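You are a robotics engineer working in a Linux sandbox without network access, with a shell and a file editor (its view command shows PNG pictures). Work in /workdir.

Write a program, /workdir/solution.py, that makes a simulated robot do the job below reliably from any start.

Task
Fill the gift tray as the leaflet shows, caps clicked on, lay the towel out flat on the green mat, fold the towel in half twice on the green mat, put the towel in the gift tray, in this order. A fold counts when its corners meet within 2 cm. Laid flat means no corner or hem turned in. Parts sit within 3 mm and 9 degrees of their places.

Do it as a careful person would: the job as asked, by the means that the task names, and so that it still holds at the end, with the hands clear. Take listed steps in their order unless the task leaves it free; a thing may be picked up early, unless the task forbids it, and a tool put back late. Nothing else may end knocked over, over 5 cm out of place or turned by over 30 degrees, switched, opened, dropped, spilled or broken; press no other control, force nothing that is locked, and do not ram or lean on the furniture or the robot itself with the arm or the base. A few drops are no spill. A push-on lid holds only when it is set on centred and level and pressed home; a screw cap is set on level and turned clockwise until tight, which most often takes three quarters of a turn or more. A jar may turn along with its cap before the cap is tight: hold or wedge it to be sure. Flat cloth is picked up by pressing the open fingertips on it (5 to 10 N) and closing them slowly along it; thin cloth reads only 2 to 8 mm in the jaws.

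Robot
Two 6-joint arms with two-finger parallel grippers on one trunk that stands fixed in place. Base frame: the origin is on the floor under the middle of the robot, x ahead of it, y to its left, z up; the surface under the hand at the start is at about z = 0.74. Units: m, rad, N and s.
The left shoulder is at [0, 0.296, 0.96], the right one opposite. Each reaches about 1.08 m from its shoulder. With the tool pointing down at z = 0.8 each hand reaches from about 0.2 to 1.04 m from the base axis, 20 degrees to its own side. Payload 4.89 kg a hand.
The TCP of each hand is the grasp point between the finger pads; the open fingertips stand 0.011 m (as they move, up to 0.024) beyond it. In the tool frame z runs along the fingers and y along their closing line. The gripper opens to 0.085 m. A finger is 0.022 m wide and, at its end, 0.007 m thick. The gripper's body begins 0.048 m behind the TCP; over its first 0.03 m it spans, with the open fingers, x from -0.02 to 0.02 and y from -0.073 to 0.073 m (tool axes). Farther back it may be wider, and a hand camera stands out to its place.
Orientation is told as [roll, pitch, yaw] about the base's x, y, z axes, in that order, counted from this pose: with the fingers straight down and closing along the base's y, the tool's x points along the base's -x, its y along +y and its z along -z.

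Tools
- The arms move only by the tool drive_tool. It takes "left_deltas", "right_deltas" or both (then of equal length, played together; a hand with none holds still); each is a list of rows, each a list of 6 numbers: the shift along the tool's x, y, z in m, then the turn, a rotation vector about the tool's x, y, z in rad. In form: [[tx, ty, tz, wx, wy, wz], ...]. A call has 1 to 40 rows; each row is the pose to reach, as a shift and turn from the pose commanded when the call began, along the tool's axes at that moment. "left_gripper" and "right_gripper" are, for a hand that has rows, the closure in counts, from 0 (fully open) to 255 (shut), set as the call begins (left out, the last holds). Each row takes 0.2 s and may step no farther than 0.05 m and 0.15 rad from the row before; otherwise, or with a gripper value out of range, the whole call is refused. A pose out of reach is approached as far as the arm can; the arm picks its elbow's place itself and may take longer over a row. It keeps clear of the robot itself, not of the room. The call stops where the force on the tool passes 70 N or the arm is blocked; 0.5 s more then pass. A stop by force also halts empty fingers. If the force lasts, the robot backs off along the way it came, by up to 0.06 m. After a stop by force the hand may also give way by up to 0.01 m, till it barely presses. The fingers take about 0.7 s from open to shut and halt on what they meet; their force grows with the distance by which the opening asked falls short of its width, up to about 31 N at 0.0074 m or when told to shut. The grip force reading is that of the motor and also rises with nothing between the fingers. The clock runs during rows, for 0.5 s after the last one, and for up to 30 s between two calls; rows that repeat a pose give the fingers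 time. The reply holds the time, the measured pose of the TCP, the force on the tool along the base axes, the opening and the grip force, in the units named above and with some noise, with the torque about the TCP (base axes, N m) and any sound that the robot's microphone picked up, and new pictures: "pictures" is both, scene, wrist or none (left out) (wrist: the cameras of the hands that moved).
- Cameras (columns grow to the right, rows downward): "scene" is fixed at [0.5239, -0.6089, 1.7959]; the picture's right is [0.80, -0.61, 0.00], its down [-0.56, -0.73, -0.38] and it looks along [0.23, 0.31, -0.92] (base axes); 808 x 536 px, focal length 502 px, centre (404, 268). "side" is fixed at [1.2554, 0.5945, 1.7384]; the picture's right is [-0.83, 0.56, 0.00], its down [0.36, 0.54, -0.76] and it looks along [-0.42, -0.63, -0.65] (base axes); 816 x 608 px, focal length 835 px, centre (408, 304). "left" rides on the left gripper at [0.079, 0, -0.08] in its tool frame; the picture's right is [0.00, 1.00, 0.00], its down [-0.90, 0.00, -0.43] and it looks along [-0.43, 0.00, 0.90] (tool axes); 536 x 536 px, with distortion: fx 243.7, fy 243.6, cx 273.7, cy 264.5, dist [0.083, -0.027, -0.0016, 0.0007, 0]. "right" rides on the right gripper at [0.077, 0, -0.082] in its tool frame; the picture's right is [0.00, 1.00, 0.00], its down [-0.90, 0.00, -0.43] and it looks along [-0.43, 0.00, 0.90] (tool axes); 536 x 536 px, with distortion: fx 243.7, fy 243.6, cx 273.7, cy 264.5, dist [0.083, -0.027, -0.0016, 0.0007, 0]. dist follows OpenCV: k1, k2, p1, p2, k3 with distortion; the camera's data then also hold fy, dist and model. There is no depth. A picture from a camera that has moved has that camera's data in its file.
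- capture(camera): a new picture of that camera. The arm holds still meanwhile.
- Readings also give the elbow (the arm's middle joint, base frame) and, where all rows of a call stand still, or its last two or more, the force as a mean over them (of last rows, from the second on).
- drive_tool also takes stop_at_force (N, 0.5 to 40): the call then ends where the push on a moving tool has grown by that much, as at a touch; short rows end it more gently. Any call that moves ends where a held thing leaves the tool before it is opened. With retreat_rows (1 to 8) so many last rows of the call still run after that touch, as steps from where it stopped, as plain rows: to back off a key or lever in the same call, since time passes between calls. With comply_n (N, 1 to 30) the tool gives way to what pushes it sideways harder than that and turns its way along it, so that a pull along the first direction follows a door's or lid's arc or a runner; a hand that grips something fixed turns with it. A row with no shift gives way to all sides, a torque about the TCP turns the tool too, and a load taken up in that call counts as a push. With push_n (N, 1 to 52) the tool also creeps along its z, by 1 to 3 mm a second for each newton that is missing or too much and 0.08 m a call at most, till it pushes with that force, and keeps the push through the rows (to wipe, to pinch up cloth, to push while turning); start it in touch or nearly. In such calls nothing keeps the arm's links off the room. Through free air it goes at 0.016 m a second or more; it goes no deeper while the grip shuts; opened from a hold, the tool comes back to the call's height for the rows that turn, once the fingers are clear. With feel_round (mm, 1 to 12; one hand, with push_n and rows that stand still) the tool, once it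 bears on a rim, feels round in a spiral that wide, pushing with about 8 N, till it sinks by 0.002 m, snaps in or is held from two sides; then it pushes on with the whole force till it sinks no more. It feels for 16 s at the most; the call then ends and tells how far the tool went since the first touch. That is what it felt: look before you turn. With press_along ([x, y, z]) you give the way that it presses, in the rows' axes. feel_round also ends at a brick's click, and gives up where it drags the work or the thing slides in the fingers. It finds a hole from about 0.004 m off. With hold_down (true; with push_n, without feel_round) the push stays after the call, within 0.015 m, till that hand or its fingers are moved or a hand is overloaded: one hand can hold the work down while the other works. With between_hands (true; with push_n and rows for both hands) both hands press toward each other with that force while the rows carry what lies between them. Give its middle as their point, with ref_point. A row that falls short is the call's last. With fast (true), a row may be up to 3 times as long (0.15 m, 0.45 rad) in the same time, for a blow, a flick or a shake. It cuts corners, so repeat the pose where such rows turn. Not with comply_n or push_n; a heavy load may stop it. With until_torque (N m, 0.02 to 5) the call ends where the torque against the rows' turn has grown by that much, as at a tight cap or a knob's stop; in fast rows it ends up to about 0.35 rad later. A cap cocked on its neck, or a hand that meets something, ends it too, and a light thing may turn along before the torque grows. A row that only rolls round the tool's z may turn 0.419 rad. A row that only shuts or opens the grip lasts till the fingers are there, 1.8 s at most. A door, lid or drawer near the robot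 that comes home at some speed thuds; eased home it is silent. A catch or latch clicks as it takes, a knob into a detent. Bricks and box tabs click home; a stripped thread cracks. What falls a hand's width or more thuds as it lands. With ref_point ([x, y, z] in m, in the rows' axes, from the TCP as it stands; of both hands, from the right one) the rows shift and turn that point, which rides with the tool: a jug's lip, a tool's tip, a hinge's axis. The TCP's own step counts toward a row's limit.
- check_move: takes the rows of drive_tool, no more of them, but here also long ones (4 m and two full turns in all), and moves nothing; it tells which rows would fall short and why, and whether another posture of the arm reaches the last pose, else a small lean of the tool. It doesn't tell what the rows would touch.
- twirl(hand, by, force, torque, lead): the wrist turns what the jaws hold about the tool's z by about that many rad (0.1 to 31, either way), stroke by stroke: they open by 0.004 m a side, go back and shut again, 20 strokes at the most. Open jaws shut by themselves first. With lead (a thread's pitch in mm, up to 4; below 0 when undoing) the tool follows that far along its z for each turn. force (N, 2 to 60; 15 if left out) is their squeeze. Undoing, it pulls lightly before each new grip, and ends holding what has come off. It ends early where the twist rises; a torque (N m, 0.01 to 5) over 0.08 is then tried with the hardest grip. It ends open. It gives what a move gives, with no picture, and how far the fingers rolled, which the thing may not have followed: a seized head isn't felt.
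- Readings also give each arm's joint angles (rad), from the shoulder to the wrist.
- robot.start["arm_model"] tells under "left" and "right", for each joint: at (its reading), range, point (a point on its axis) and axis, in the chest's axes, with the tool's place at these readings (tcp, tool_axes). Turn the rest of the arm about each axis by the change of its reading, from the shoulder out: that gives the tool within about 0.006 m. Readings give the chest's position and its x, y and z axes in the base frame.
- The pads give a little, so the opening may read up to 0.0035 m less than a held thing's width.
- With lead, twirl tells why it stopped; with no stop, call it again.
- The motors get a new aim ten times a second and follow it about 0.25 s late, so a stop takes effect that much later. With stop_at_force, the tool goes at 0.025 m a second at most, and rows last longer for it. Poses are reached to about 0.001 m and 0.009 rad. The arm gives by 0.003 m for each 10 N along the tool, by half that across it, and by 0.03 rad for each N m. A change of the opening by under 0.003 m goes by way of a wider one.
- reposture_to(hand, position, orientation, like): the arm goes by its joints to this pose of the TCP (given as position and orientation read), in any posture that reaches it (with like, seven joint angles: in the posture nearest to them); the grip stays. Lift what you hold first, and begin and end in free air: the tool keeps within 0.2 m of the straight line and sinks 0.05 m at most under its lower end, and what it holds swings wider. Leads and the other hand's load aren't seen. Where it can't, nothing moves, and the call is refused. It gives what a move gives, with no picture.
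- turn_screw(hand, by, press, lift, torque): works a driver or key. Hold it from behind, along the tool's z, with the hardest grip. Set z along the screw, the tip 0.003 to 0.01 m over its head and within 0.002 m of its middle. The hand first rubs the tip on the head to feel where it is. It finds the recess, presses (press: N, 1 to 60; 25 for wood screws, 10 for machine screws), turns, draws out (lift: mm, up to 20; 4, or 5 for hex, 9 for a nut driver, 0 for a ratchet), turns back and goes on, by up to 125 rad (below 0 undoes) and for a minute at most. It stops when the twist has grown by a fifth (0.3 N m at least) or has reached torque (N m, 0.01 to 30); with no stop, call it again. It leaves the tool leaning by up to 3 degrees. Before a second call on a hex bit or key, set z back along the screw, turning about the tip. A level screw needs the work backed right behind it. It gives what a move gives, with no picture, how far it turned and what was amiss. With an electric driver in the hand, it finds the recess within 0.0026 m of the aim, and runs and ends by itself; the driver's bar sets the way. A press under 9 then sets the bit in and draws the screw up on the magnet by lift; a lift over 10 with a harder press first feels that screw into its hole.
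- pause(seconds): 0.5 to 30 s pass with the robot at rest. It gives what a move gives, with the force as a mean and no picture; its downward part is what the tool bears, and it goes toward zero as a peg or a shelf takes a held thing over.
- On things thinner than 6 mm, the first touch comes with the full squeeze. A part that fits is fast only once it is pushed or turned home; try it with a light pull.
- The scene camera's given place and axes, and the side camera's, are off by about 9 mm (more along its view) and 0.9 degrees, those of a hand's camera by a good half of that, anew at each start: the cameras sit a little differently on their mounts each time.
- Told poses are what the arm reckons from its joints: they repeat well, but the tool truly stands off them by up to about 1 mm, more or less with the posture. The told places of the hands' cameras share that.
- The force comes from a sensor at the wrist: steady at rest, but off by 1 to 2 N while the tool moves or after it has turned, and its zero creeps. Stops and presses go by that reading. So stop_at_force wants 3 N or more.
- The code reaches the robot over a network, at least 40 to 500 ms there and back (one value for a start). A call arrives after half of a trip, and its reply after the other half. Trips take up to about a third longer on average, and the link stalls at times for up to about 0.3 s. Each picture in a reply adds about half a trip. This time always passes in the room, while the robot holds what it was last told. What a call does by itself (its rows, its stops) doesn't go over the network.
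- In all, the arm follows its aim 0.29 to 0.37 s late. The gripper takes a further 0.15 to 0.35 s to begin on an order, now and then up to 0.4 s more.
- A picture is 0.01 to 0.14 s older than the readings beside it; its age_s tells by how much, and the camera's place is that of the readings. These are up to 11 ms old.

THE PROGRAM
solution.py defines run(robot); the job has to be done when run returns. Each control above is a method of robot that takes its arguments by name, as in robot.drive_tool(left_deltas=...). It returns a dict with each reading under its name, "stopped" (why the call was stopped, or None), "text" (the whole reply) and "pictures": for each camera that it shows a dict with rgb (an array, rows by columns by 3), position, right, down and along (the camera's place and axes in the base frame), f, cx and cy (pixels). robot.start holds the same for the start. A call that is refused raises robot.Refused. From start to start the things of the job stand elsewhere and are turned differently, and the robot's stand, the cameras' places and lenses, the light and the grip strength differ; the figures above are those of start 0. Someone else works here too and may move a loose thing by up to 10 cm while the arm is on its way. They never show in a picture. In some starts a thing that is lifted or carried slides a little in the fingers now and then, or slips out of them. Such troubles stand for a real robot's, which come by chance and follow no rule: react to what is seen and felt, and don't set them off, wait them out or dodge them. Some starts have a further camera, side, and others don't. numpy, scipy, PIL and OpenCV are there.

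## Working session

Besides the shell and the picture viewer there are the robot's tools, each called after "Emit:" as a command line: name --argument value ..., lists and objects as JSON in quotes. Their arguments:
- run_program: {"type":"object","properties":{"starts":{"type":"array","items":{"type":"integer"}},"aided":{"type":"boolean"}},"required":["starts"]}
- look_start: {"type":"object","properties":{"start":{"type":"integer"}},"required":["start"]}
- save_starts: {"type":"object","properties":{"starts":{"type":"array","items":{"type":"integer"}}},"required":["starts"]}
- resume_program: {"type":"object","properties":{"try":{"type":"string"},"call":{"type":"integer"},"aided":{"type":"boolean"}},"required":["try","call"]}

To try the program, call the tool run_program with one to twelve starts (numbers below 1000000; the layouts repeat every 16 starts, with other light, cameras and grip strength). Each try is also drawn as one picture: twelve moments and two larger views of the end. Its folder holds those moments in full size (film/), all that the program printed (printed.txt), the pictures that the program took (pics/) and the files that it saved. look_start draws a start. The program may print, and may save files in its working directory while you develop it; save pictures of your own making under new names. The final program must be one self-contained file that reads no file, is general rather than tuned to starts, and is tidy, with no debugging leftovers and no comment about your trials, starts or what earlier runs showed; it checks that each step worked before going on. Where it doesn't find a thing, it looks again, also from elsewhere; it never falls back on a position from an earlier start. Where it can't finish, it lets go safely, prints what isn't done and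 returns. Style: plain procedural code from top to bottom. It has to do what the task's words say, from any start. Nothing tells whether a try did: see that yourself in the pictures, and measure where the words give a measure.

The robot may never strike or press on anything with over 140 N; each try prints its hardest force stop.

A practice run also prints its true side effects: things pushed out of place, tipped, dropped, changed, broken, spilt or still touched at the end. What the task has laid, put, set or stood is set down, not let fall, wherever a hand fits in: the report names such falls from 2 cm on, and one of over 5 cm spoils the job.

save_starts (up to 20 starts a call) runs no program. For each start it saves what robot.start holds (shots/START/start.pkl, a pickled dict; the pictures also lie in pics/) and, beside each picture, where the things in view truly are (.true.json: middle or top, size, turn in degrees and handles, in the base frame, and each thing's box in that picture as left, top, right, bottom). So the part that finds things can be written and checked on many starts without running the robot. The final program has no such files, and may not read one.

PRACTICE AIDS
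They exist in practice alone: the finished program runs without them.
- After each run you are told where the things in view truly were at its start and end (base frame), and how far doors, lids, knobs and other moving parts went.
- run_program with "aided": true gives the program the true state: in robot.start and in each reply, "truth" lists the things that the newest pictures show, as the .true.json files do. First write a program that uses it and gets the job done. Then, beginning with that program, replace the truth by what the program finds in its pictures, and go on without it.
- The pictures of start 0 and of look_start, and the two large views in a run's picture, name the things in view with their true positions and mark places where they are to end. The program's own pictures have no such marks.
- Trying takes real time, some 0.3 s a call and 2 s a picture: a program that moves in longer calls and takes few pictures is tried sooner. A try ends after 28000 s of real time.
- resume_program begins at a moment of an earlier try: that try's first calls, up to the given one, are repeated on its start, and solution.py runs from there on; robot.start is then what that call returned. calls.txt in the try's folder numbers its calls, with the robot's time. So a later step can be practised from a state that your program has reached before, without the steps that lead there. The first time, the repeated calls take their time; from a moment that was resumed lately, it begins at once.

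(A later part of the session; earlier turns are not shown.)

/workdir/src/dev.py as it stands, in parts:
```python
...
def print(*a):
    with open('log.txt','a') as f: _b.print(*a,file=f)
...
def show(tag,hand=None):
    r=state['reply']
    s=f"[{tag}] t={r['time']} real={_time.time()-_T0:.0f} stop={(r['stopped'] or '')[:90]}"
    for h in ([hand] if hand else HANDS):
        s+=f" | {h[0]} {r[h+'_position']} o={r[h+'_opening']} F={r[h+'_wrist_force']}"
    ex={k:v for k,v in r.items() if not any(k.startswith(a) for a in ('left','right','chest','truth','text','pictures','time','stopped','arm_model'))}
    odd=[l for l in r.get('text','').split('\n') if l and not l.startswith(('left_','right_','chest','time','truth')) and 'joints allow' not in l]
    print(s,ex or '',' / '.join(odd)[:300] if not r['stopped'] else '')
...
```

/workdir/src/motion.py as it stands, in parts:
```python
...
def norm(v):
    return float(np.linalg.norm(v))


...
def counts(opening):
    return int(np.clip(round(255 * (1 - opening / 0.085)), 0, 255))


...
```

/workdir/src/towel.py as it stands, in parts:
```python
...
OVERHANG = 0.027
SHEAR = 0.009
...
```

```bash
cd /workdir && cat src/towel.py
```

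```text
# ---------------------------------------------------------------- seeing the towel

TOWEL_SIZE = np.array([0.275, 0.41])
CLOTH_TOP = TABLE + 0.003
PINCH_INSET = 0.035
PINCH_WIDTH = 0.065
SINGLE_LAYER = 0.0082
ATTEMPTS = 4


class Slipped(Exception):
    """A hand does not hold what it should."""


def other(hand):
    return "right" if hand == "left" else "left"


def towel_outline(view, z=CLOTH_TOP):
    """The towel's outline seen from above, one point every millimetre, or None."""
    grid = plan_grid(on_mat(0, -0.03), 0.28, 0.48, z, 0.001)
    red, blue = colour_ratios(view["rgb"], 0.8)
    purple = sample(np.where(free_pixels(view) > 0, blue + 0.3 * red, -1).astype(np.float32), project(view, grid))
    patch = largest_patch(cv2.morphologyEx(np.uint8(purple > 0.12), cv2.MORPH_OPEN, np.ones((3, 3))))
    if patch.sum() < 5000:
        return None
    border = max(cv2.findContours(np.uint8(patch), cv2.RETR_EXTERNAL, cv2.CHAIN_APPROX_NONE)[0], key=len)[:, 0]
    points = ndimage.gaussian_filter1d(grid[border[:, 1], border[:, 0]], 1.0, axis=0, mode="wrap")
    if area(points) < 0:
        points = points[::-1]
    length = np.r_[0, np.cumsum(np.linalg.norm(np.diff(points, axis=0), axis=1))]
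    return np.column_stack([np.interp(np.arange(0, length[-1], 0.001), length, points[:, k]) for k in range(3)])


def area(points):
    following = np.roll(points, -1, axis=0)
    return float(np.sum(points[:, 0] * following[:, 1] - points[:, 1] * following[:, 0]) / 2)


def shade_of(view):
    return np.log(cv2.GaussianBlur(view["rgb"].astype(np.float32), (0, 0), 0.7).sum(axis=2) + 10)


def outline_tips(points, view):
    """The pointed places of an outline, the likeliest corners of the towel first."""
    shade = shade_of(view)
    inside = np.stack(np.meshgrid(*[np.linspace(0.006, 0.036, 10)] * 2), axis=-1)
    ahead, behind = np.roll(points, -25, axis=0) - points, np.roll(points, 25, axis=0) - points
    angles = np.arctan2(np.cross(ahead, behind)[:, 2], np.sum(ahead * behind, axis=1)) % (2 * math.pi)
    tips = []
    for i in np.flatnonzero((angles == ndimage.minimum_filter1d(angles, 41, mode="wrap")) & (angles < 2.4)):
        legs, bend = [], 0.0
        for way in (1, -1):
            leg = points[(i + way * np.arange(5, 36)) % len(points)]
            legs.append(unit(leg[-1] - leg[0]))
            bend += np.abs(np.cross(leg - leg[0], legs[-1])[:, 2]).max()
        angle = math.acos(np.clip(legs[0] @ legs[1], -1, 1))
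        creases = sample(shade, project(view, points[i] + inside @ legs)).std()
        tips.append({"point": points[i], "legs": legs, "inward": bearing(legs[0] + legs[1]), "angle": angle,
                     "doubt": abs(angle - math.pi / 2) + 100 * bend + 3 * creases})
    return sorted(tips, key=lambda tip: tip["doubt"])


def see_towel(hand, target, distance=0.42):
    """Outline and tips of the towel, and the view from above that shows them; looks again where it finds none."""
    for place, height in ((target, distance), (on_mat(0, 0), 0.48), (on_mat(-0.03, -0.25), 0.45)):
        view = look_from(hand, *viewpoint(hand, place, height, 0.0), grip=0)
        points = towel_outline(view)
        keep("towel", (view, dev_towel(), state["mat"][0], points))
        if points is not None:
            return points, outline_tips(points, view), view
    raise GiveUp("the towel is nowhere to be seen")


def left_flap_on_top(points, view):
    """For a towel doubled along its diagonal: the edge of the upper flap runs on beyond the notch between the flaps."""
    planes = spatial.ConvexHull(points[:, :2]).equations
    depth = -(points[:, :2] @ planes[:, :2].T + planes[:, 2]).max(axis=1)
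    notch = np.argmax(depth * (points[:, 0] < on_mat(0.03, 0)[0]))
    length, side = np.meshgrid(np.linspace(0.015, 0.09, 26), np.linspace(-0.005, 0.005, 11))
    shade, strength = shade_of(view), []
    for way in (-1, 1):
        along = bearing(points[notch] - points[(notch + 35 * way) % len(points)])
        strips = [placed(upright(points[notch], along + angle), np.dstack([length, side, 0 * side]))
                  for angle in np.linspace(-0.2, 0.2, 17)]
        profiles = np.array([sample(shade, project(view, strip)).mean(axis=1) for strip in strips])
        strength.append(np.abs(profiles[:, 2:] - profiles[:, :-2]).max())
    return strength[0] > strength[1]


def find_table_edge(hand, rim, outward):
    """A point on the table's edge, sought outward from a point on the rim of the mat."""
    view = look_from(hand, *viewpoint(hand, rim + outward * 0.08, 0.33, 0.0), grip=0)
    steps = np.arange(0.005, 0.22, 0.0005)
    grid = np.array([rim + np.cross(UP, outward) * side + np.outer(steps, outward) for side in np.arange(-0.06, 0.06, 0.005)])
    profile = np.median(sample(shade_of(view), project(view, grid)), axis=0)
    jumps = np.abs(profile[4:] - profile[:-4])
    return rim + outward * steps[2:-2][np.argmax(np.minimum(jumps, 0.25) + 0.01 * jumps - 0.5 * steps[2:-2])]


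def fitted_rectangle(points):
    """Corners of the smallest rectangle round an outline: far left, near left, near right, far right."""
    middle, sides, angle = cv2.minAreaRect(points[:, :2].astype(np.float32))
    corners = rectangle(vec(*middle, CLOTH_TOP), sides[0] / 2, sides[1] / 2, math.radians(angle))
    return np.roll(corners, -np.argmax((corners - corners.mean(axis=0)) @ heading(state["mat"][1] + math.pi / 4)), axis=0)


def lies_flat(points):
    corners = fitted_rectangle(points)
    sides = np.sort([norm(corners[0] - corners[1]), norm(corners[1] - corners[2])])
    gaps = [np.linalg.norm(points - corner, axis=1).min() for corner in corners]
    print("   flat?", sides.round(4), np.round(gaps, 4), round(area(points) / TOWEL_SIZE.prod(), 3))
    return max(gaps) < 0.013 and (sides > TOWEL_SIZE - 0.003).all() and area(points) > 0.985 * TOWEL_SIZE.prod()


# ---------------------------------------------------------------- handling cloth

def fingertip_pose(tip, axes, width=0.0):
    return tip - axes[:, 2] * tip_length(width), axes


def pinch_axes(hand, point, inward, later=()):
    """Tool axes for a pinch whose ridge runs along inward, such that the wrist can follow the later directions."""
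    options = []
    for flip in (0.0, math.pi):
        arm = arm_posture(hand, point, hand_axes())[0]
        roll = wrap(inward + flip - arm)
        if any(abs(roll + wrap(angle - inward)) > 2.85 for angle in later):
            continue
        for lean in np.arange(-0.6, 0.41, 0.05):
            axes = hand_axes(inward + flip, lean)
            if all(in_reach(hand, *fingertip_pose(at_height(point, z), axes)) for z in (TABLE, TABLE + 0.06)):
                options.append((abs(lean) + 0.05 * flip + 0.02 * abs(roll), flip, axes))
    return min(options, key=lambda option: option[0])[1:] if options else None


def pinch(hand, point, inward, later=(), width=PINCH_WIDTH, force=7):
    """Press the open fingertips on the cloth and close them; the hand stays down on the table."""
    found = pinch_axes(hand, point, inward, later)
    if found is None:
        raise Slipped("out of reach")
    state["flip"][hand], axes = found
    travel({hand: [fingertip_pose(at_height(point, TABLE + z), axes, width) for z in (0.075, 0.018)]},
           grips={hand: counts(width)})
    move(hand, *fingertip_pose(at_height(point, TABLE - 0.005), axes, width), step=0.004, stop_at_force=5)
    set_grip(hand, 255, rows=4, push_n=force)
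    show("pinched", hand)
    shift(hand, UP * 0.004)


def holding(hand, tip, inward, tilt=0.0):
    """The pose in which a hand holds its pinch at tip with the ridge along inward; tilt points the fingers ahead."""
    axes = turn([0.0, -tilt, 0.0]) @ hand_axes(inward + state["flip"][hand])
    return fingertip_pose(tip, stretched_to(hand, tip - axes[:, 2] * 0.024, axes))


def carry_cloth(paths, step=0.025, rest=0):
    """Move pinches through waypoints (tip, inward) and make sure that the cloth has come along."""
    reply = travel({hand: [holding(hand, *goal) for goal in path] for hand, path in paths.items()}, step=step, rest=rest)
    show("carried"); dev_towel()
    if reply["stopped"] or min(opening(hand) for hand in paths) < 0.0015:
        raise Slipped("the towel left the fingers")


def let_go(hands, width=0.05):
    drive({hand: [aim(hand)] * 4 for hand in hands}, {hand: counts(width) for hand in hands})
    clear = {hand: aim(hand)[0] - aim(hand)[1][:, 2] * 0.07 for hand in hands}
    travel({hand: [(clear[hand], stretched_to(hand, clear[hand], aim(hand)[1]))] for hand in hands}, step=0.02)


def fingertip(hand):
    point, axes = aim(hand)
    return point + axes[:, 2] * tip_length(0.0)


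def both_hands(path, half, inward, **options):
    """Carry two pinches side by side through places (x on the mat, height)."""
    carry_cloth({hand: [(on_mat(x, side * half, TABLE + z), inward[hand]) for x, z in path]
                 for hand, side in zip(HANDS, (1, -1))}, **options)


def facing(way):
    """The directions of the two ridges when the cloth trails the hands, or hangs between them (way 0)."""
    return {hand: state["mat"][1] + math.atan2(-side, -way) for hand, side in zip(HANDS, (1, -1))}


def pinch_corner(hand, tip, later=()):
    pinch(hand, tip["point"] + heading(tip["inward"]) * PINCH_INSET, tip["inward"], later)


def lift_corner(hand, tip, later=()):
    pinch_corner(hand, tip, later)
    carry_cloth({hand: [(at_height(fingertip(hand), TABLE + 0.04), tip["inward"])]}, step=0.01)


def pull_taut(x, inward):
    """Hang the towel from both hands and draw them apart till it is taut; returns half of the span that is not."""
    half = min(norm(fingertip("left") - fingertip("right")) / 2 - 0.005, 0.15)
    both_hands([(x, 0.31)], half, inward, rest=3)
    reply = travel({hand: [holding(hand, on_mat(x, side * 0.21, TABLE + 0.31), inward[hand])]
                    for hand, side in zip(HANDS, (1, -1))}, step=0.005, stop_at_force=3)
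    half = norm(fingertip("left") - fingertip("right")) / 2
    show("taut %.3f" % (2 * half)); dev_towel()
    if not reply["stopped"]:
        raise Slipped("the towel does not come taut")
    return half - 0.009


def draw_toward_robot():
    """Stretch the edge that the hands hold and draw the towel out by it."""
    half = pull_taut(0.0, facing(-1))
    if half < 0.14:
        raise Slipped("the hands do not hold a long edge")
    both_hands([(0.15, 0.29)], half, facing(-1), rest=4)
    both_hands([(0.1, 0.23), (-0.1, 0.06), (-0.17, 0.03), (-0.2, 0.012)], half, facing(-1))
    let_go(HANDS)


def put_down():
    """Lay whatever hangs from the hands on the mat, and let go."""
    holders = [hand for hand in HANDS if 0.0015 < opening(hand) < 0.02 and fingertip(hand)[2] > TABLE + 0.06]
    let_go([hand for hand in HANDS if hand not in holders[:1]])
    for hand in holders[:1]:
        park(other(hand))
        side, axes = (1 if hand == "left" else -1), aim(hand)[1]
        points = [on_mat(-0.02, -0.08 * side, TABLE + 0.47), on_mat(-0.02, 0.17 * side, TABLE + 0.06)]
        travel({hand: [(point, stretched_to(hand, point, axes)) for point in points]}, step=0.025)
        let_go([hand])


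def drag_out(tip):
    """Hang the towel from the left hand and draw it over the mat, so that its lowest corner trails flat."""
    back = state["mat"][1] - math.pi / 2
    carry_cloth({"left": [(at_height(fingertip("left"), TABLE + 0.04), tip["inward"])]}, step=0.01)
    carry_cloth({"left": [(on_mat(-0.05, 0.0, TABLE + 0.36), tip["inward"]), (on_mat(-0.05, 0.0, TABLE + 0.5), tip["inward"]),
                          (on_mat(-0.05, -0.02, TABLE + 0.5), back), (on_mat(-0.05, -0.18, TABLE + 0.5), back)]}, step=0.035, rest=4)
    end = on_mat(-0.04, 0.32, TABLE + 0.03)
    carry_cloth({"left": [(on_mat(-0.04, -0.13, TABLE + 0.44), back), (on_mat(-0.04, 0.12, TABLE + 0.25), back), (end, back)]})
    trailing = max(see_towel("right", on_mat(-0.02, -0.03), 0.36)[1], key=lambda t: norm(t["point"] - end))
    return trailing, norm(trailing["point"] - end)


def take_diagonal(tips):
    """Find a corner with the left hand and drag the towel out by it; returns the opposite corner and its distance."""
    for _ in range(4):
        park("right")
        tips = [t for t in tips if pinch_axes("left", t["point"] + heading(t["inward"]) * PINCH_INSET, t["inward"])][:3]
        if not tips:
            break
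        for tip in tips:
            pinch_corner("left", tip)
            if 0.0015 < opening("left") < SINGLE_LAYER or tip is tips[-1]:
                break
            let_go(["left"])
        corner, length = drag_out(tip)
        print("   trailing", corner["point"].round(3), round(length, 3), round(corner["angle"], 2), round(corner["doubt"], 2))
        if length > norm(TOWEL_SIZE) - PINCH_INSET - 0.03:
            return corner, length
        let_go(["left"])
        tips = [corner]
    raise Slipped("no corner was caught")


def open_out(tips):
    """Lay the towel doubled along a diagonal, which bares the other two corners, and take it by a long edge."""
    for _ in range(2):
        corner, length = take_diagonal(tips)
        lift_corner("right", corner, later=[facing(0)["right"]])
        half = min(length - PINCH_INSET + 0.015, 0.43) / 2
        both_hands([(-0.1, 0.27), (-0.27, 0.27)], half, facing(0), rest=3)
        both_hands([(-0.27, 0.13), (-0.17, 0.07), (0.02, 0.045), (0.11, 0.012)], half, facing(0))
        let_go(["left"])
        points, tips, view = see_towel("left", on_mat(-0.03, 0.05), 0.32)
        left, right = (min(tips, key=lambda t: norm(t["point"] - on_mat(-0.075, y))) for y in (0.1, -0.1))
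        print("   W", left_flap_on_top(points, view), (left["point"] - on_mat(0, 0)).round(3), round(left["doubt"], 2))
        if left_flap_on_top(points, view) and norm(left["point"] - on_mat(-0.075, 0.1)) < 0.06:
            lift_corner("left", left, later=[facing(-1)["left"]])
            return draw_toward_robot()
        let_go(["right"])
        tips = [right]
    raise Slipped("no long edge came free")


def corner_tips(tips):
    """Far left, near left, near right and far right tip."""
    return [max(tips, key=lambda t: t["point"] @ heading(state["mat"][1] + angle)) for angle in np.radians([45, 135, 225, 315])]


def towel_corners(tips):
    return [tip["point"] for tip in corner_tips(tips)]


def press_on(hand, point, axes, width):
    """Set the open fingertips on the cloth."""
    travel({hand: [fingertip_pose(at_height(point, TABLE + z), axes, width) for z in (0.085, 0.035)]}, grips={hand: counts(width)})
    move(hand, *fingertip_pose(at_height(point, TABLE - 0.005), axes, width), step=0.004, stop_at_force=4)


def slide(moves, width, yaw=0.0):
    """Press on the cloth and slide it; moves gives each hand the place where it begins and where it ends."""
    paths = {}
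    for hand, (start, end) in moves.items():
        axes = next(axes for axes in (hand_axes(state["mat"][1] + yaw, lean) for lean in np.arange(0.0, 0.9, 0.05))
                    if all(in_reach(hand, *fingertip_pose(at_height(p, TABLE + 0.05), axes)) for p in (start, end)))
        press_on(hand, start, axes, width)
        paths[hand] = [(aim(hand)[0] + at_height(end - start, 0), axes)]
    travel(paths, step=0.01, push_n=5)
    show("slid")
    let_go(moves, width)


def slide_onto_mat(tips):
    """Slide the towel by its two far corners to the middle of the mat, which draws it smooth."""
    corners = towel_corners(tips)
    along = unit(corners[0] - corners[3])
    half = norm(corners[0] - corners[3]) / 2 - 0.028
    slide({hand: (corner - along * side * 0.032 + np.cross(UP, along) * 0.02, on_mat(0.105, side * half))
           for hand, corner, side in (("left", corners[0], 1), ("right", corners[3], -1))}, 0.035)


def lay_flat():
    """Open the towel out on the mat, anew until it lies flat; returns its tips."""
    again = False
    for attempt in range(ATTEMPTS):
        park("left")
        points, tips, view = see_towel("right", on_mat(0, 0))
        if lies_flat(points):
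            return tips
        try:
            left, right = corner_tips(tips)[1:3]
            again = not again and area(points) > 0.7 * TOWEL_SIZE.prod() and norm(left["point"] - right["point"]) > 0.4
            print("ATTEMPT", attempt, "again" if again else "open")
            if again:
                for hand, tip in (("right", right), ("left", left)):
                    lift_corner(hand, tip, later=[facing(-1)[hand]])
                draw_toward_robot()
            else:
                open_out(tips)
            park("left")
            points, tips, view = see_towel("right", on_mat(-0.05, 0))
            if area(points) > 0.6 * TOWEL_SIZE.prod():
                slide_onto_mat(tips)
        except Slipped as trouble:
            print("SLIP", trouble)
            put_down()
    raise GiveUp("the towel does not lie flat")


# ---------------------------------------------------------------- folding, with the cloth held flat between the fingers

OVERHANG = 0.027
SHEAR = 0.009
LAYER = 0.006


def flat_grip(hand, tip, way, lean):
    """The pose of a hand whose fingers lie above and below the cloth; lean turns them from straight down toward way."""
    axes = turn(np.cross(way, UP) * lean) @ hand_axes(bearing(way) + (math.pi / 2 if hand == "left" else -math.pi / 2))
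    return fingertip_pose(tip, stretched_to(hand, tip - axes[:, 2] * 0.024, axes, 0.01))


def grip_overhang(tips, way, lean):
    """Close the fingers from above and below on cloth that stands out over the table's edge."""
    travel({hand: [flat_grip(hand, tip - way * 0.045 + UP * z, way, lean) for z in (0.15, 0.0)] for hand, tip in tips.items()},
           grips={hand: counts(0.06) for hand in tips})
    show("before")
    travel({hand: [flat_grip(hand, tip, way, lean)] for hand, tip in tips.items()}, step=0.006, stop_at_force=5)
    drive({hand: [aim(hand)] * 5 for hand in tips}, {hand: 255 for hand in tips})
    show("gripped"); dev_towel()
    for hand in tips: keep("peek", (slim(look(hand)), dev_towel(), None))
    if min(opening(hand) for hand in tips) < 0.0015:
        raise Slipped("the towel is not in the fingers")


def fold_over(corners, edge, way, lean, layers):
    """Fold the cloth that stands out over an edge; corners gives each hand the point that it takes and where that is to go."""
    tips, ends = {}, {}
    for hand, (corner, goal) in corners.items():
        depth = (edge - corner) @ way - 0.004
        tips[hand] = at_height(corner + way * depth, TABLE + layers * LAYER / 2)
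        ends[hand] = at_height(goal - way * (depth + 0.007), TABLE + 1.5 * layers * LAYER + 0.012)
    grip_overhang(tips, way, lean)

    def arch(hand, share):
        leg = ends[hand] - tips[hand]
        return flat_grip(hand, tips[hand] + leg * share + UP * 0.33 * norm(leg) * math.sin(math.pi * share), way,
                         np.interp(share, [0.0, 0.55, 1.0], [lean, 0.0, -0.4]))

    reply = travel({hand: [arch(hand, share) for share in np.linspace(0.1, 1.0, 10)] for hand in tips}, step=0.015, rest=2)
    show("folded")
    for hand in tips: keep("peek", (slim(look(hand)), dev_towel(), None))
    if reply["stopped"] or min(opening(hand) for hand in tips) < 0.0015:
        raise Slipped("the towel left the fingers")
    drive({hand: [aim(hand)] * 4 for hand in tips}, {hand: counts(0.03) for hand in tips})
    travel({hand: [flat_grip(hand, ends[hand] + way * x + UP * z, way, -0.4) for x, z in ((0.03, 0.006), (0.05, 0.02), (0.05, 0.08))]
            for hand in tips}, step=0.012)


def fold_lengthwise(tips, edge):
    """Draw the near hem over the table's near edge and lay it on the far hem."""
    way, along = heading(state["mat"][1]), heading(state["mat"][1] + math.pi / 2)
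    moves = {}
    for hand, corner, side in zip(HANDS, towel_corners(tips)[1:3], (1, -1)):
        start = corner + way * (OVERHANG + 0.022) - along * side * 0.035
        moves[hand] = start, start + way * ((edge - corner) @ way - OVERHANG) + along * side * 0.002
    slide(moves, 0.035)
    park("left")
    far_left, near_left, near_right, far_right = towel_corners(see_towel("right", on_mat(-0.11, 0))[1])
    shear = -along * SHEAR
    fold_over({"left": (near_left - along * 0.025, far_left - along * 0.025 + shear),
               "right": (near_right + along * 0.025, far_right + along * 0.025 + shear)}, edge, way, 1.1, 1)
    park("left")


def fold_across(tips, edge):
    """Draw the left end of the strip over the table's left edge and lay it on the right end."""
    across, way = heading(state["mat"][1]), heading(state["mat"][1] - math.pi / 2)
    end = np.mean(towel_corners(tips)[:2], axis=0)
    start = end + way * (OVERHANG + 0.03)
    park("right")
    slide({"left": (start, start + way * ((edge - end) @ way - OVERHANG - SHEAR))}, 0.08, -math.pi / 2)
    far_left, near_left, near_right, far_right = towel_corners(see_towel("left", on_mat(-0.03, 0.2))[1])
    fold_over({"left": (far_left + unit(near_left - far_left) * 0.05,
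                        far_right + unit(near_right - far_right) * 0.05 - way * SHEAR)}, edge, way, 1.3, 2)
    park("left")


def turn_to_table_edge(points, edge):
    """Press on the folded towel and turn it so that its open end stands out over the table's near edge."""
    corners = fitted_rectangle(points)
    length, way = norm(corners[3] - corners[0]), heading(state["mat"][1])
    press_on("right", corners.mean(axis=0), hand_axes(bearing(corners[3] - corners[0]) + math.pi / 2), 0.085)
    end = at_height(edge + way * (length / 2 - OVERHANG - 2 * SHEAR), aim("right")[0][2])
    turned = hand_axes(state["mat"][1] - math.pi / 2)
    travel({"right": [(end + way * 0.06, turned), (end, turned)]}, step=0.008, turn_step=0.08, push_n=6, rest=2)
    show("turned", "right")
    shift("right", UP * 0.06, step=0.02)


def put_in_tray(points, edge, goal):
    corners = fitted_rectangle(points)
    way, along = heading(state["mat"][1]), heading(state["mat"][1] + math.pi / 2)
    end = (corners[1] + corners[2]) / 2 - along * 0.012
    depth = (edge - end) @ way - 0.004
    tip = at_height(end + way * depth, TABLE + 2 * LAYER)
    grip_overhang({"right": tip}, way, 1.25)
    travel({"right": [flat_grip("right", tip + way * x + UP * z, way, lean)
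                      for x, z, lean in ((0.01, 0.04, 1.05), (0.08, 0.13, 0.55), (0.15, 0.24, 0.0))]}, step=0.02)
    show("lifted", "right"); dev_towel()
    spine = goal + way * 0.108 - along * 0.015
    hanging = norm(corners[0] - corners[1]) - depth

    def over(x, z, lean):
        return flat_grip("right", spine - way * x + UP * z, way, lean)

    travel({"right": [over(0.02, hanging + 0.07, 0.0)]}, step=0.02, rest=5)
    travel({"right": [over(0.02, hanging, 0.0), over(0.05, hanging - 0.04, 0.2), over(hanging - 0.055, 0.07, 0.45),
                      over(hanging - 0.006, 0.024, 0.5)]}, step=0.012, rest=2)
    show("laid", "right")
    set_grip("right", counts(0.035), rows=4)
    travel({"right": [over(hanging + 0.025, 0.05, 0.5), over(hanging + 0.045, 0.11, 0.5)]}, step=0.012)
    view = look_from("right", *viewpoint("right", goal, 0.36, 0.0), grip=0)
    keep("towel", (view, dev_towel(), goal, None))
```

```bash
cd /workdir && cat src/dev.py src/e9.py src/e3.py src/rs.py build.sh pe.py rs.py && python pe.py 041 0.8 0 6
```

```text
import time as _time, pickle as _pickle, builtins as _b
def print(*a):
    with open('log.txt','a') as f: _b.print(*a,file=f)
_N=[0]
def keep(tag,obj):
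    _N[0]+=1
    with open(f'k{_N[0]:03d}_{tag}.pkl','wb') as f: _pickle.dump(obj,f)
_T0=_time.time()
def truth(name, key='centre'):
    for t in state['reply'].get('truth') or []:
        if t['name']==name and key in t: state.setdefault('truth',{})[name,key]=t
    return state['truth'][name,key]
def show(tag,hand=None):
    r=state['reply']
    s=f"[{tag}] t={r['time']} real={_time.time()-_T0:.0f} stop={(r['stopped'] or '')[:90]}"
    for h in ([hand] if hand else HANDS):
        s+=f" | {h[0]} {r[h+'_position']} o={r[h+'_opening']} F={r[h+'_wrist_force']}"
    ex={k:v for k,v in r.items() if not any(k.startswith(a) for a in ('left','right','chest','truth','text','pictures','time','stopped','arm_model'))}
    odd=[l for l in r.get('text','').split('\n') if l and not l.startswith(('left_','right_','chest','time','truth')) and 'joints allow' not in l]
    print(s,ex or '',' / '.join(odd)[:300] if not r['stopped'] else '')
def snap(cam):
    r=state['robot'].capture(camera=cam)
    if 'truth' in r:
        state['reply']=dict(state['reply'],truth=r['truth'])
    return r['pictures'][cam]
def towel_truth():
    t=truth('towel'); print('   towel',t['own_corners'],t['lies_open'],t['top_z']); return np.array(t['own_corners'])

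_TINS={0:(0.651,-0.702),1:(0.899,-0.581),2:(0.79,-0.623),3:(0.794,-0.605),4:(1.025,-0.635),5:(0.855,-0.754),6:(0.895,-0.754),7:(0.59,-0.694),8:(0.75,-0.76),9:(0.617,-0.568),10:(0.875,-0.735),11:(0.812,-0.735),12:(0.841,-0.773),13:(0.804,-0.752),14:(1.003,-0.718),15:(0.594,-0.75)}
def layout():
    if 'layout' not in state: state['layout']=_layout()
    return state['layout']
def _layout():
    c=truth('balm tin')['centre']
    return min(_TINS,key=lambda k:norm(np.array(_TINS[k])-c[:2]))
def dev_towel():
    try:
        t=truth('towel'); print('   towel',t['own_corners'],t['lies_open']); return t
    except KeyError: return None
LONG={'insert':'cork insert','bottle':'mist bottle','tin':'balm tin','case':'gift case','card':'gift card','cap':'mist cap','lid':'balm lid','tray':'gift tray','board':'gift board'}
def all_truth():
    for t in state['reply'].get('truth') or []:
        if 'centre' in t: state.setdefault('truth',{})[t['name'],'centre']=t
    return {k[0]:v for k,v in state.get('truth',{}).items()}
def dev_compare(tag,name,pose,*more):
    t=all_truth().get(LONG[name])
    if pose is None or t is None: print('  ',tag,name,'pose',pose and middle_of(name,pose).round(4),'true',t and (t['centre'],t['tilt']),*more); return
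    print('  ',tag,name,'true',t['centre'],'y',t['yaw'],'t',t['tilt'],'err',((middle_of(name,pose)-t['centre'])*1000).round(1),'yaw %.1f tilt %.1f'%(math.degrees(bearing(pose[1][:,0])),math.degrees(tilt_of(pose))),*more)
def slim(v):
    return {k:x for k,x in v.items() if k not in ('smooth','frame','free','tints','gripper')}

def rest_of_towel(tips):
    near = find_table_edge("right", on_mat(-MAT_SIZE[0] / 2, -0.02), -heading(state["mat"][1]))
    left = find_table_edge("left", on_mat(0, MAT_SIZE[1] / 2), heading(state["mat"][1] + math.pi / 2))
    print("edges", near - on_mat(0, 0), left - on_mat(0, 0))
    fold_lengthwise(tips, near)
    points, tips, view = see_towel("right", on_mat(-0.03, 0))
    show("FOLD1")
    fold_across(tips, left)
    points, tips, view = see_towel("right", on_mat(-0.03, 0.1), 0.33)
    show("FOLD2")
    turn_to_table_edge(points, near)
    points, tips, view = see_towel("right", near + vec(0.06, 0, 0), 0.33)
    show("EDGE")
    put_in_tray(points, near, on_mat(0.01-0.032,-0.355,0.746))

def run(robot):
    dev_resume(robot)
    try:
        rest_of_towel(see_towel("right", on_mat(0, 0))[1])
    except Slipped as e:
        print("SLIP", e)

def run(robot):
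    begin(robot)
    park('left'); park('right')
    state['mat']=rough_mat(look('scene'))
    snap('scene'); layout()
    calibrate('left'); park('left')
    calibrate('right')
    try:
        tips=lay_flat()
        show('FLAT')
        fold_lengthwise(tips)
        points,tips,view=see_towel("right", on_mat(-0.05, 0))
        show('FOLD1')
        fold_across(tips)
        edge=find_table_edge(); print('edge',edge); edge=edge if abs(edge+0.204)<0.004 else -0.204
        points,tips,view=see_towel("right", on_mat(-0.05, -0.1), 0.33)
        show('FOLD2')
        turn_to_table_edge(points,edge)
        points, tips,view = see_towel("right", on_mat(-0.12, -0.1), 0.33)
        show("EDGE")
        put_in_tray(points,edge,on_mat(0.01-0.032,-0.355,0.746))
    except (GiveUp,Slipped) as e:
        print('GIVEUP',e)

_RS={317.1: (10, {'left': [-0.0068, 0.0068, -0.0041, -0.0043, -0.0066, 0.0051, 0.8261, -0.0392, 0.7402, 0.0028, 0.3504, 0.4705], 'right': [0.0013, -0.0032, 0.0052, -0.0073, -0.0119, -0.0049, 0.8267, -0.04, 0.7401, -0.0012, 0.3499, 0.4695]}), 236.6: (11, {'left': [0.003, 0.0013, 0.0088, -0.0033, 0.0065, -0.0111, 0.8242, -0.0395, 0.7399, -0.001, 0.3494, 0.4698], 'right': [0.001, -0.0083, -0.0098, 0.0015, 0.0068, -0.0097, 0.8238, -0.0396, 0.7392, 0.0022, 0.3496, 0.4698]}), 439.7: (12, {'left': [0.0041, -0.0018, -0.0085, -0.0057, 0.0038, 0.0, 0.7743, -0.0907, 0.7404, -0.0007, 0.3495, 0.4698], 'right': [-0.0007, 0.0035, 0.0084, 0.0041, -0.0055, -0.0051, 0.7748, -0.0899, 0.7389, 0.0014, 0.3497, 0.4698]}), 243.8: (13, {'left': [0.004, 0.0022, 0.0009, -0.0052, -0.0077, 0.0033, 0.7741, -0.0892, 0.7401, 0.0009, 0.3492, 0.4694], 'right': [-0.005, 0.0018, 0.0025, 0.0002, 0.0101, -0.0064, 0.7733, -0.0889, 0.7392, 0.0037, 0.3496, 0.4701]}), 386.5: (14, {'left': [-0.0063, 0.0008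, 0.0062, -0.0038, 0.0121, -0.0086, 0.8257, -0.0882, 0.7411, 0.0025, 0.3496, 0.4692], 'right': [0.0025, 0.0059, 0.0014, -0.0013, 0.0009, -0.0068, 0.8251, -0.0888, 0.7392, 0.0011, 0.3508, 0.4711]}), 232.8: (15, {'left': [0.0008, 0.0004, 0.003, 0.0034, -0.0034, 0.004, 0.7761, -0.0904, 0.7411, 0.0007, 0.3508, 0.471], 'right': [0.002, -0.0016, 0.0005, 0.0113, -0.0025, 0.0029, 0.7765, -0.0907, 0.7397, -0.0002, 0.3506, 0.4703]}), 222.5: (8, {'left': [-0.0007, -0.0013, -0.0102, -0.0025, 0.0004, -0.0053, 0.7745, -0.0903, 0.7404, -0.0003, 0.3503, 0.4705], 'right': [0.001, 0.005, -0.001, 0.0047, 0.0029, -0.0013, 0.7763, -0.0903, 0.7392, -0.0016, 0.351, 0.471]}), 260.2: (9, {'left': [-0.0057, 0.0036, -0.0091, 0.0009, 0.004, 0.0006, 0.7748, -0.0393, 0.74, 0.0005, 0.3498, 0.4702], 'right': [0.0031, 0.001, 0.0127, -0.001, -0.0032, 0.0072, 0.7744, -0.0394, 0.7391, 0.0017, 0.3497, 0.4699]}), 211.2: (0, {'left': [-0.0018, 0.0095, -0.004, -0.0104, -0.0052, 0.003, 0.7745, -0.0408, 0.7403, -0.0003, 0.35, 0.4701], 'right': [-0.0017, -0.0085, -0.004, -0.0095, 0.0001, 0.0039, 0.7753, -0.0404, 0.7389, -0.0001, 0.3498, 0.4699]}), 282.4: (1, {'left': [0.002, -0.0019, 0.0044, -0.009, 0.0059, 0.0002, 0.7748, -0.0906, 0.7397, 0.0003, 0.3504, 0.4708], 'right': [-0.0, 0.0039, -0.0029, -0.005, 0.0091, 0.0101, 0.775, -0.0902, 0.7388, -0.0016, 0.3496, 0.4698]}), 322.3: (10, {'left': [-0.007, 0.0067, -0.0041, -0.0044, -0.0055, 0.0043, 0.8262, -0.0391, 0.74, 0.0037, 0.3504, 0.4704], 'right': [0.0014, -0.003, 0.0045, -0.0076, -0.0124, -0.0044, 0.8272, -0.0395, 0.7397, -0.0017, 0.3511, 0.4708]}), 354.5: (12, {'left': [0.0041, -0.0018, -0.0086, -0.0058, 0.0038, -0.0, 0.7744, -0.0907, 0.7404, -0.0005, 0.3495, 0.4698], 'right': [-0.0006, 0.0032, 0.0087, 0.0036, -0.0065, -0.0045, 0.7749, -0.09, 0.7386, 0.0004, 0.3497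, 0.4698]}), 196.7: (14, {'left': [-0.0063, 0.0009, 0.0062, -0.0037, 0.0123, -0.0085, 0.8257, -0.0882, 0.7412, 0.0026, 0.3496, 0.4692], 'right': [0.0025, 0.006, 0.0013, -0.0013, 0.0009, -0.0065, 0.8252, -0.0888, 0.7393, 0.0008, 0.3509, 0.4711]}), 195.7: (15, {'left': [0.0008, 0.0001, 0.003, 0.0027, -0.0033, 0.0034, 0.7764, -0.0903, 0.7413, 0.0016, 0.3508, 0.4709], 'right': [0.0022, -0.0022, 0.0015, 0.0104, -0.0034, 0.0034, 0.7762, -0.0912, 0.7397, -0.0007, 0.3498, 0.4694]}), 178.0: (2, {'left': [-0.005, -0.0009, -0.0091, -0.0072, -0.0072, -0.0047, 0.7756, -0.09, 0.74, 0.0009, 0.3501, 0.47], 'right': [0.0013, 0.0035, 0.0007, -0.0008, 0.0016, -0.0039, 0.7759, -0.089, 0.7392, 0.0008, 0.3501, 0.4704]}), 377.2: (3, {'left': [-0.0054, -0.0031, 0.009, 0.0009, -0.0027, 0.003, 0.7759, -0.0903, 0.7411, -0.0012, 0.3502, 0.4697], 'right': [-0.0076, -0.0007, 0.0016, 0.0009, 0.0015, -0.0005, 0.7756, -0.0889, 0.7394, 0.0009, 0.3501, 0.4701]}), 335.3: (4, {'left': [0.0011, -0.0001, 0.0003, -0.0029, 0.007, -0.0019, 0.8253, -0.0391, 0.7406, 0.0002, 0.3501, 0.4701], 'right': [-0.0005, 0.0001, 0.0067, -0.007, 0.0012, 0.0043, 0.8241, -0.0388, 0.7391, 0.0014, 0.3496, 0.4699]}), 187.5: (5, {'left': [0.0006, -0.0015, 0.0038, -0.0043, 0.0061, -0.0019, 0.8254, -0.089, 0.7401, 0.0024, 0.3496, 0.4695], 'right': [-0.0046, 0.0015, -0.0022, -0.0039, 0.0009, 0.004, 0.8251, -0.0889, 0.7394, 0.0031, 0.3502, 0.4705]}), 197.4: (7, {'left': [-0.0009, -0.003, -0.0008, -0.0017, 0.0057, 0.004, 0.7758, -0.0887, 0.7409, 0.0021, 0.3499, 0.4695], 'right': [0.0012, 0.0031, 0.0032, 0.0077, 0.0091, -0.0028, 0.7756, -0.0892, 0.7397, -0.0005, 0.3504, 0.4702]}), 272.9: (8, {'left': [-0.0008, -0.0012, -0.0102, -0.0024, 0.0007, -0.0053, 0.7746, -0.0902, 0.7404, -0.0001, 0.3502, 0.4704], 'right': [0.0012, 0.0048, -0.0008,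 0.0044, 0.0024, -0.0012, 0.7763, -0.0904, 0.7392, -0.002, 0.3508, 0.4708]})}
def dev_resume(robot):
    begin(robot)
    t=min(_RS,key=lambda t:abs(t-robot.start['time']))
    state['start'],cal=_RS[t]
    state['layout']=state['start']%16
    state['mount']={h:np.array(c[:6]) for h,c in cal.items()}
    state['mat']=at_height(cal['right'][6:9],TABLE),cal['right'][9]
    print('resume',t,robot.start['time'],state['start'])
#!/bin/sh
cd /workdir/src; cat "$@" > ../solution.py; python3 -m py_compile ../solution.py; date
cd /workdir; python lint.py
# pe.py RUN1,RUN2.. scale first cols : montage of peek pictures + top views
from ld import *
import sys,cv2,numpy as np
import tops
ims=[];lab=[];n=0
for r in sys.argv[1].split(','):
  for d in sorted(glob.glob(f'runs/{r}_start*')):
    fs=sorted(glob.glob(d+'/k*peek.pkl')+glob.glob(d+'/k*towel.pkl'))[int(sys.argv[3]) if len(sys.argv)>3 else 0:]
    n=max(n,len(fs))
    for f in fs:
        v,t=pk(f)[:2]
        if 'peek' in f:
            im=v['rgb'][...,::-1]; im=np.clip(im*(170/np.percentile(im,90)),0,255).astype(np.uint8)[130:410,100:447]
        else: im=tops.top_img(f)[0]
        ims.append(im); lab.append(d[5:].replace('start','')+' '+f.split('/')[-1][1:4])
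mont(ims,'v/a.png',int(sys.argv[4]) if len(sys.argv)>4 else n,float(sys.argv[2]),lab)
# rs.py RUN marker_regex index : writes src/rs.py (mat+mounts keyed by robot time) and prints resume call numbers
import sys,re,glob,numpy as np
run,pat,idx=sys.argv[1],sys.argv[2],int(sys.argv[3]); off=int(sys.argv[4]) if len(sys.argv)>4 else 0
T={}
for d in sorted(glob.glob(f'runs/{run}_start*')):
    log=open(d+'/log.txt').read()
    cal={h:np.array([float(x) for x in m.split()]) for h,m in re.findall(r'calib (left|right) \[([^\]]*)\]',log)}
    ts=[float(t) for t in re.findall(r'\['+pat+r'[^\]]*\] t=([0-9.]+)',log)]
    calls=[(int(a),float(b)) for a,b in re.findall(r'^(\d+) ([0-9.]+) s',open(d+'/calls.txt').read(),re.M)]
    try: t=ts[idx]
    except IndexError: continue
    k=min(range(len(calls)),key=lambda i:abs(calls[i][1]-t))+off
    print(d[5:],calls[k])
    T[round(calls[k][1],1)]=(int(re.findall(r'start(\d+)',d)[0]),{h:[float(x) for x in c] for h,c in cal.items()})
old={}
try: exec(open('src/rs.py').read().split('def ')[0],old)
except FileNotFoundError: pass
T={**old.get('_RS',{}),**T}
open('src/rs.py','w').write('\n_RS=%r\n'%T+'''def dev_resume(robot):
    begin(robot)
    t=min(_RS,key=lambda t:abs(t-robot.start['time']))
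    state['start'],cal=_RS[t]
    state['layout']=state['start']%16
    state['mount']={h:np.array(c[:6]) for h,c in cal.items()}
    state['mat']=at_height(cal['right'][6:9],TABLE),cal['right'][9]
    print('resume',t,robot.start['time'],state['start'])
''')
```

View /workdir/v/a.png

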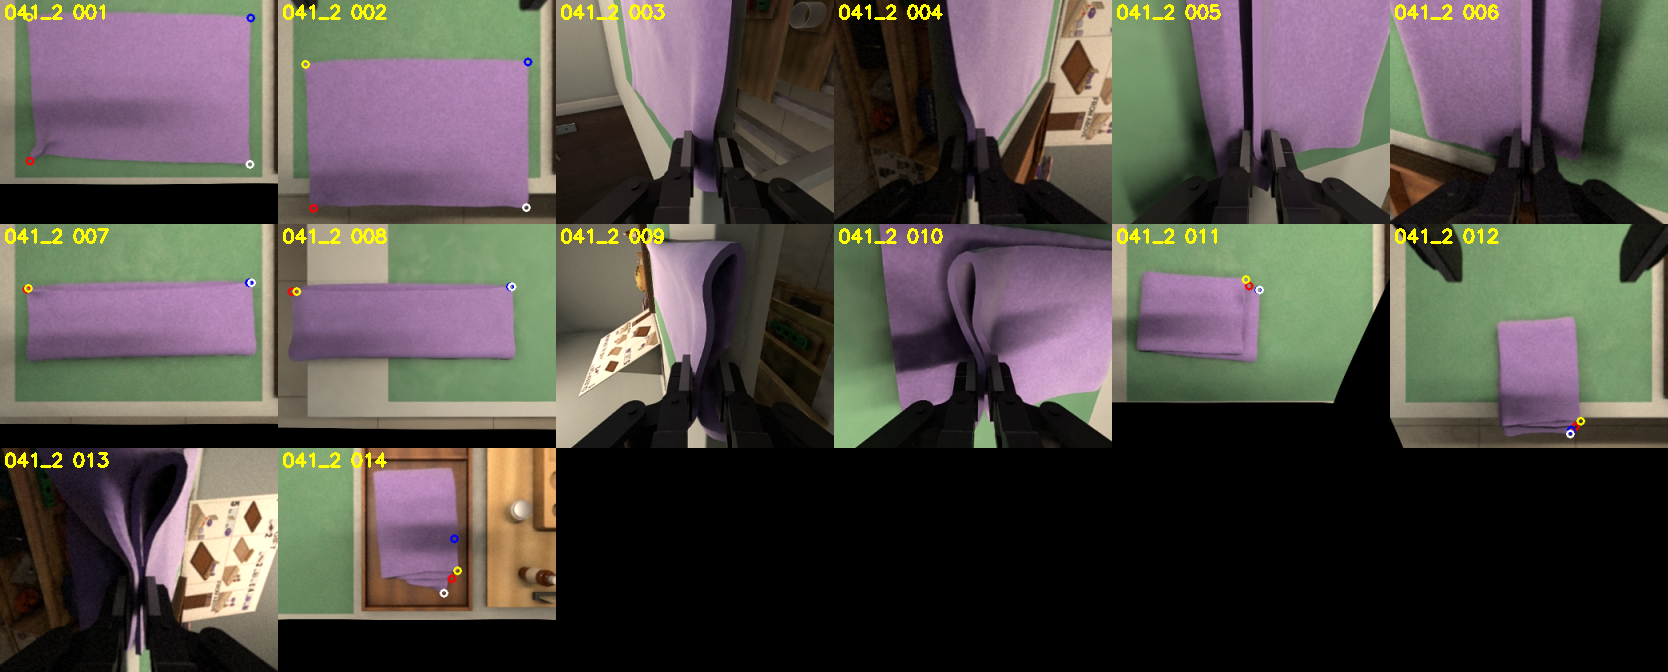

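```bash
cd /workdir && python - <<'E'
s=open('src/towel.py').read()
s=s.replace("UP * 0.33 * norm(leg) * math.sin(math.pi * share)","UP * 0.45 * norm(leg) * math.sin(math.pi * share)")
s=s.replace("grips={hand: counts(0.06) for hand in tips})\n    show(\"before\")","grips={hand: counts(0.068) for hand in tips})\n    show(\"before\")")
s=s.replace("(length / 2 - OVERHANG - 2 * SHEAR)","(length / 2 - OVERHANG - SHEAR)")
s=s.replace("SHEAR = 0.009","SHEAR = 0.007")
open('src/towel.py','w').write(s)
E
cat > fo.py <<'E'
# fo.py RUNS : corner offsets (mm, rel. to the lowest-lying first listed) at the marks
import sys,re,glob,numpy as np
for r in sys.argv[1].split(','):
  for d in sorted(glob.glob(f'runs/{r}_start*'),key=lambda d:int(d.split('start')[1])):
    L=open(d+'/log.txt').read().split('\n'); last=None; out=[]
    def spread(c): return max(np.linalg.norm(a[:2]-b[:2]) for a in c for b in c)*1000
    for i,l in enumerate(L):
        m=re.match(r'\s+towel (\[\[.*\]\])',l)
        if m: last=np.array(eval(m.group(1)))
        m=re.match(r'\[(FOLD1|FOLD2|EDGE|TRAY)',l)
        if l.startswith(('SLIP','GIVEUP','REFOLD')): out.append(l[:50])
        if m and last is not None:
            c=last[np.argsort(last[:,2])]
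            if m.group(1)=='FOLD1':
                mid=last[:,1].mean(); s=''
                for g in (c[c[:,1]>mid],c[c[:,1]<=mid]):
                    s+=' '+str(((g[-1]-g[0])[:2]*1000).round().astype(int).tolist()) if len(g)==2 else ' ?'
                out.append('F1'+s)
            else: out.append(m.group(1)+' %d '%spread(c)+str(((c[1:]-c[0])[:,:2]*1000).round().astype(int).tolist()).replace(' ',''))
    print(d[5:].replace('start',''),' | '.join(out))
E
sed -i 's/    keep("towel", (view, dev_towel(), goal, None))/    keep("towel", (view, dev_towel(), goal, None)); show("TRAY")/' src/towel.py
python fo.py 041; ./build.sh motion.py camera.py shapes.py towel.py dev.py rs.py e9.py
```

```text
041_2 F1 [-6, -5] [-2, 1] | FOLD2 31 [[-3,1],[3,22],[12,29]] | EDGE 30 [[-6,5],[12,0],[22,-8]]
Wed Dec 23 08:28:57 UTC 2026
```

Emit:
resume_program --try "039_start2" --call 64 --aided true

```text
start 2: the program ran to its end; ended at 341 s after 57 calls; force stops 0; side effects: none; picture: runs/042_start2/film.png
truly, at the start (base frame, m): cork insert middle [0.85, -0.686, 0.767], turned -180.0 degrees; mist bottle middle [0.678, -0.644, 0.791], turned -76.0 degrees; balm tin middle [0.79, -0.623, 0.767], turned 26.0 degrees; gift case middle [0.97, -0.621, 0.755], turned 176.0 degrees; gift card middle [0.637, -0.685, 0.777], turned -180.0 degrees; mist cap middle [0.613, -0.74, 0.751], turned 151.0 degrees; balm lid middle [0.728, -0.783, 0.746], turned 163.0 degrees; towel middle [0.742, -0.054, 0.761], its own corners [[0.653, -0.069, 0.771], [0.639, 0.015, 0.743], [0.703, 0.036, 0.782], [0.768, -0.171, 0.752]], 26% lying open; green mat top [0.775, -0.09, 0.74], turned 90.0 degrees; gift tray top [0.753, -0.445, 0.746], turned -90.0 degrees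; gift board middle [0.785, -0.65, 0.75], turned -180.0 degrees
truly, at the end (base frame, m): cork insert middle [0.85, -0.686, 0.767], turned -180.0 degrees; mist bottle middle [0.678, -0.644, 0.791], turned -76.0 degrees; balm tin middle [0.79, -0.623, 0.767], turned 26.0 degrees; gift case middle [0.97, -0.621, 0.755], turned 176.0 degrees; gift card middle [0.637, -0.685, 0.777], turned -180.0 degrees; mist cap middle [0.613, -0.74, 0.751], turned 151.0 degrees; balm lid middle [0.728, -0.783, 0.746], turned 163.0 degrees; towel middle [0.75, -0.45, 0.76], its own corners [[0.661, -0.514, 0.765], [0.661, -0.512, 0.773], [0.649, -0.517, 0.749], [0.648, -0.517, 0.759]], 26% lying open; green mat top [0.775, -0.09, 0.74], turned 90.0 degrees; gift tray top [0.753, -0.445, 0.746], turned -90.0 degrees; gift tray middle [0.785, -0.445, 0.752], turned -90.0 degrees; gift board middle [0.785, -0.65, 0.75], turned -180.0 degrees; gift leaflet middle [1.087, -0.347, 0.873], turned -88.0 degrees
```

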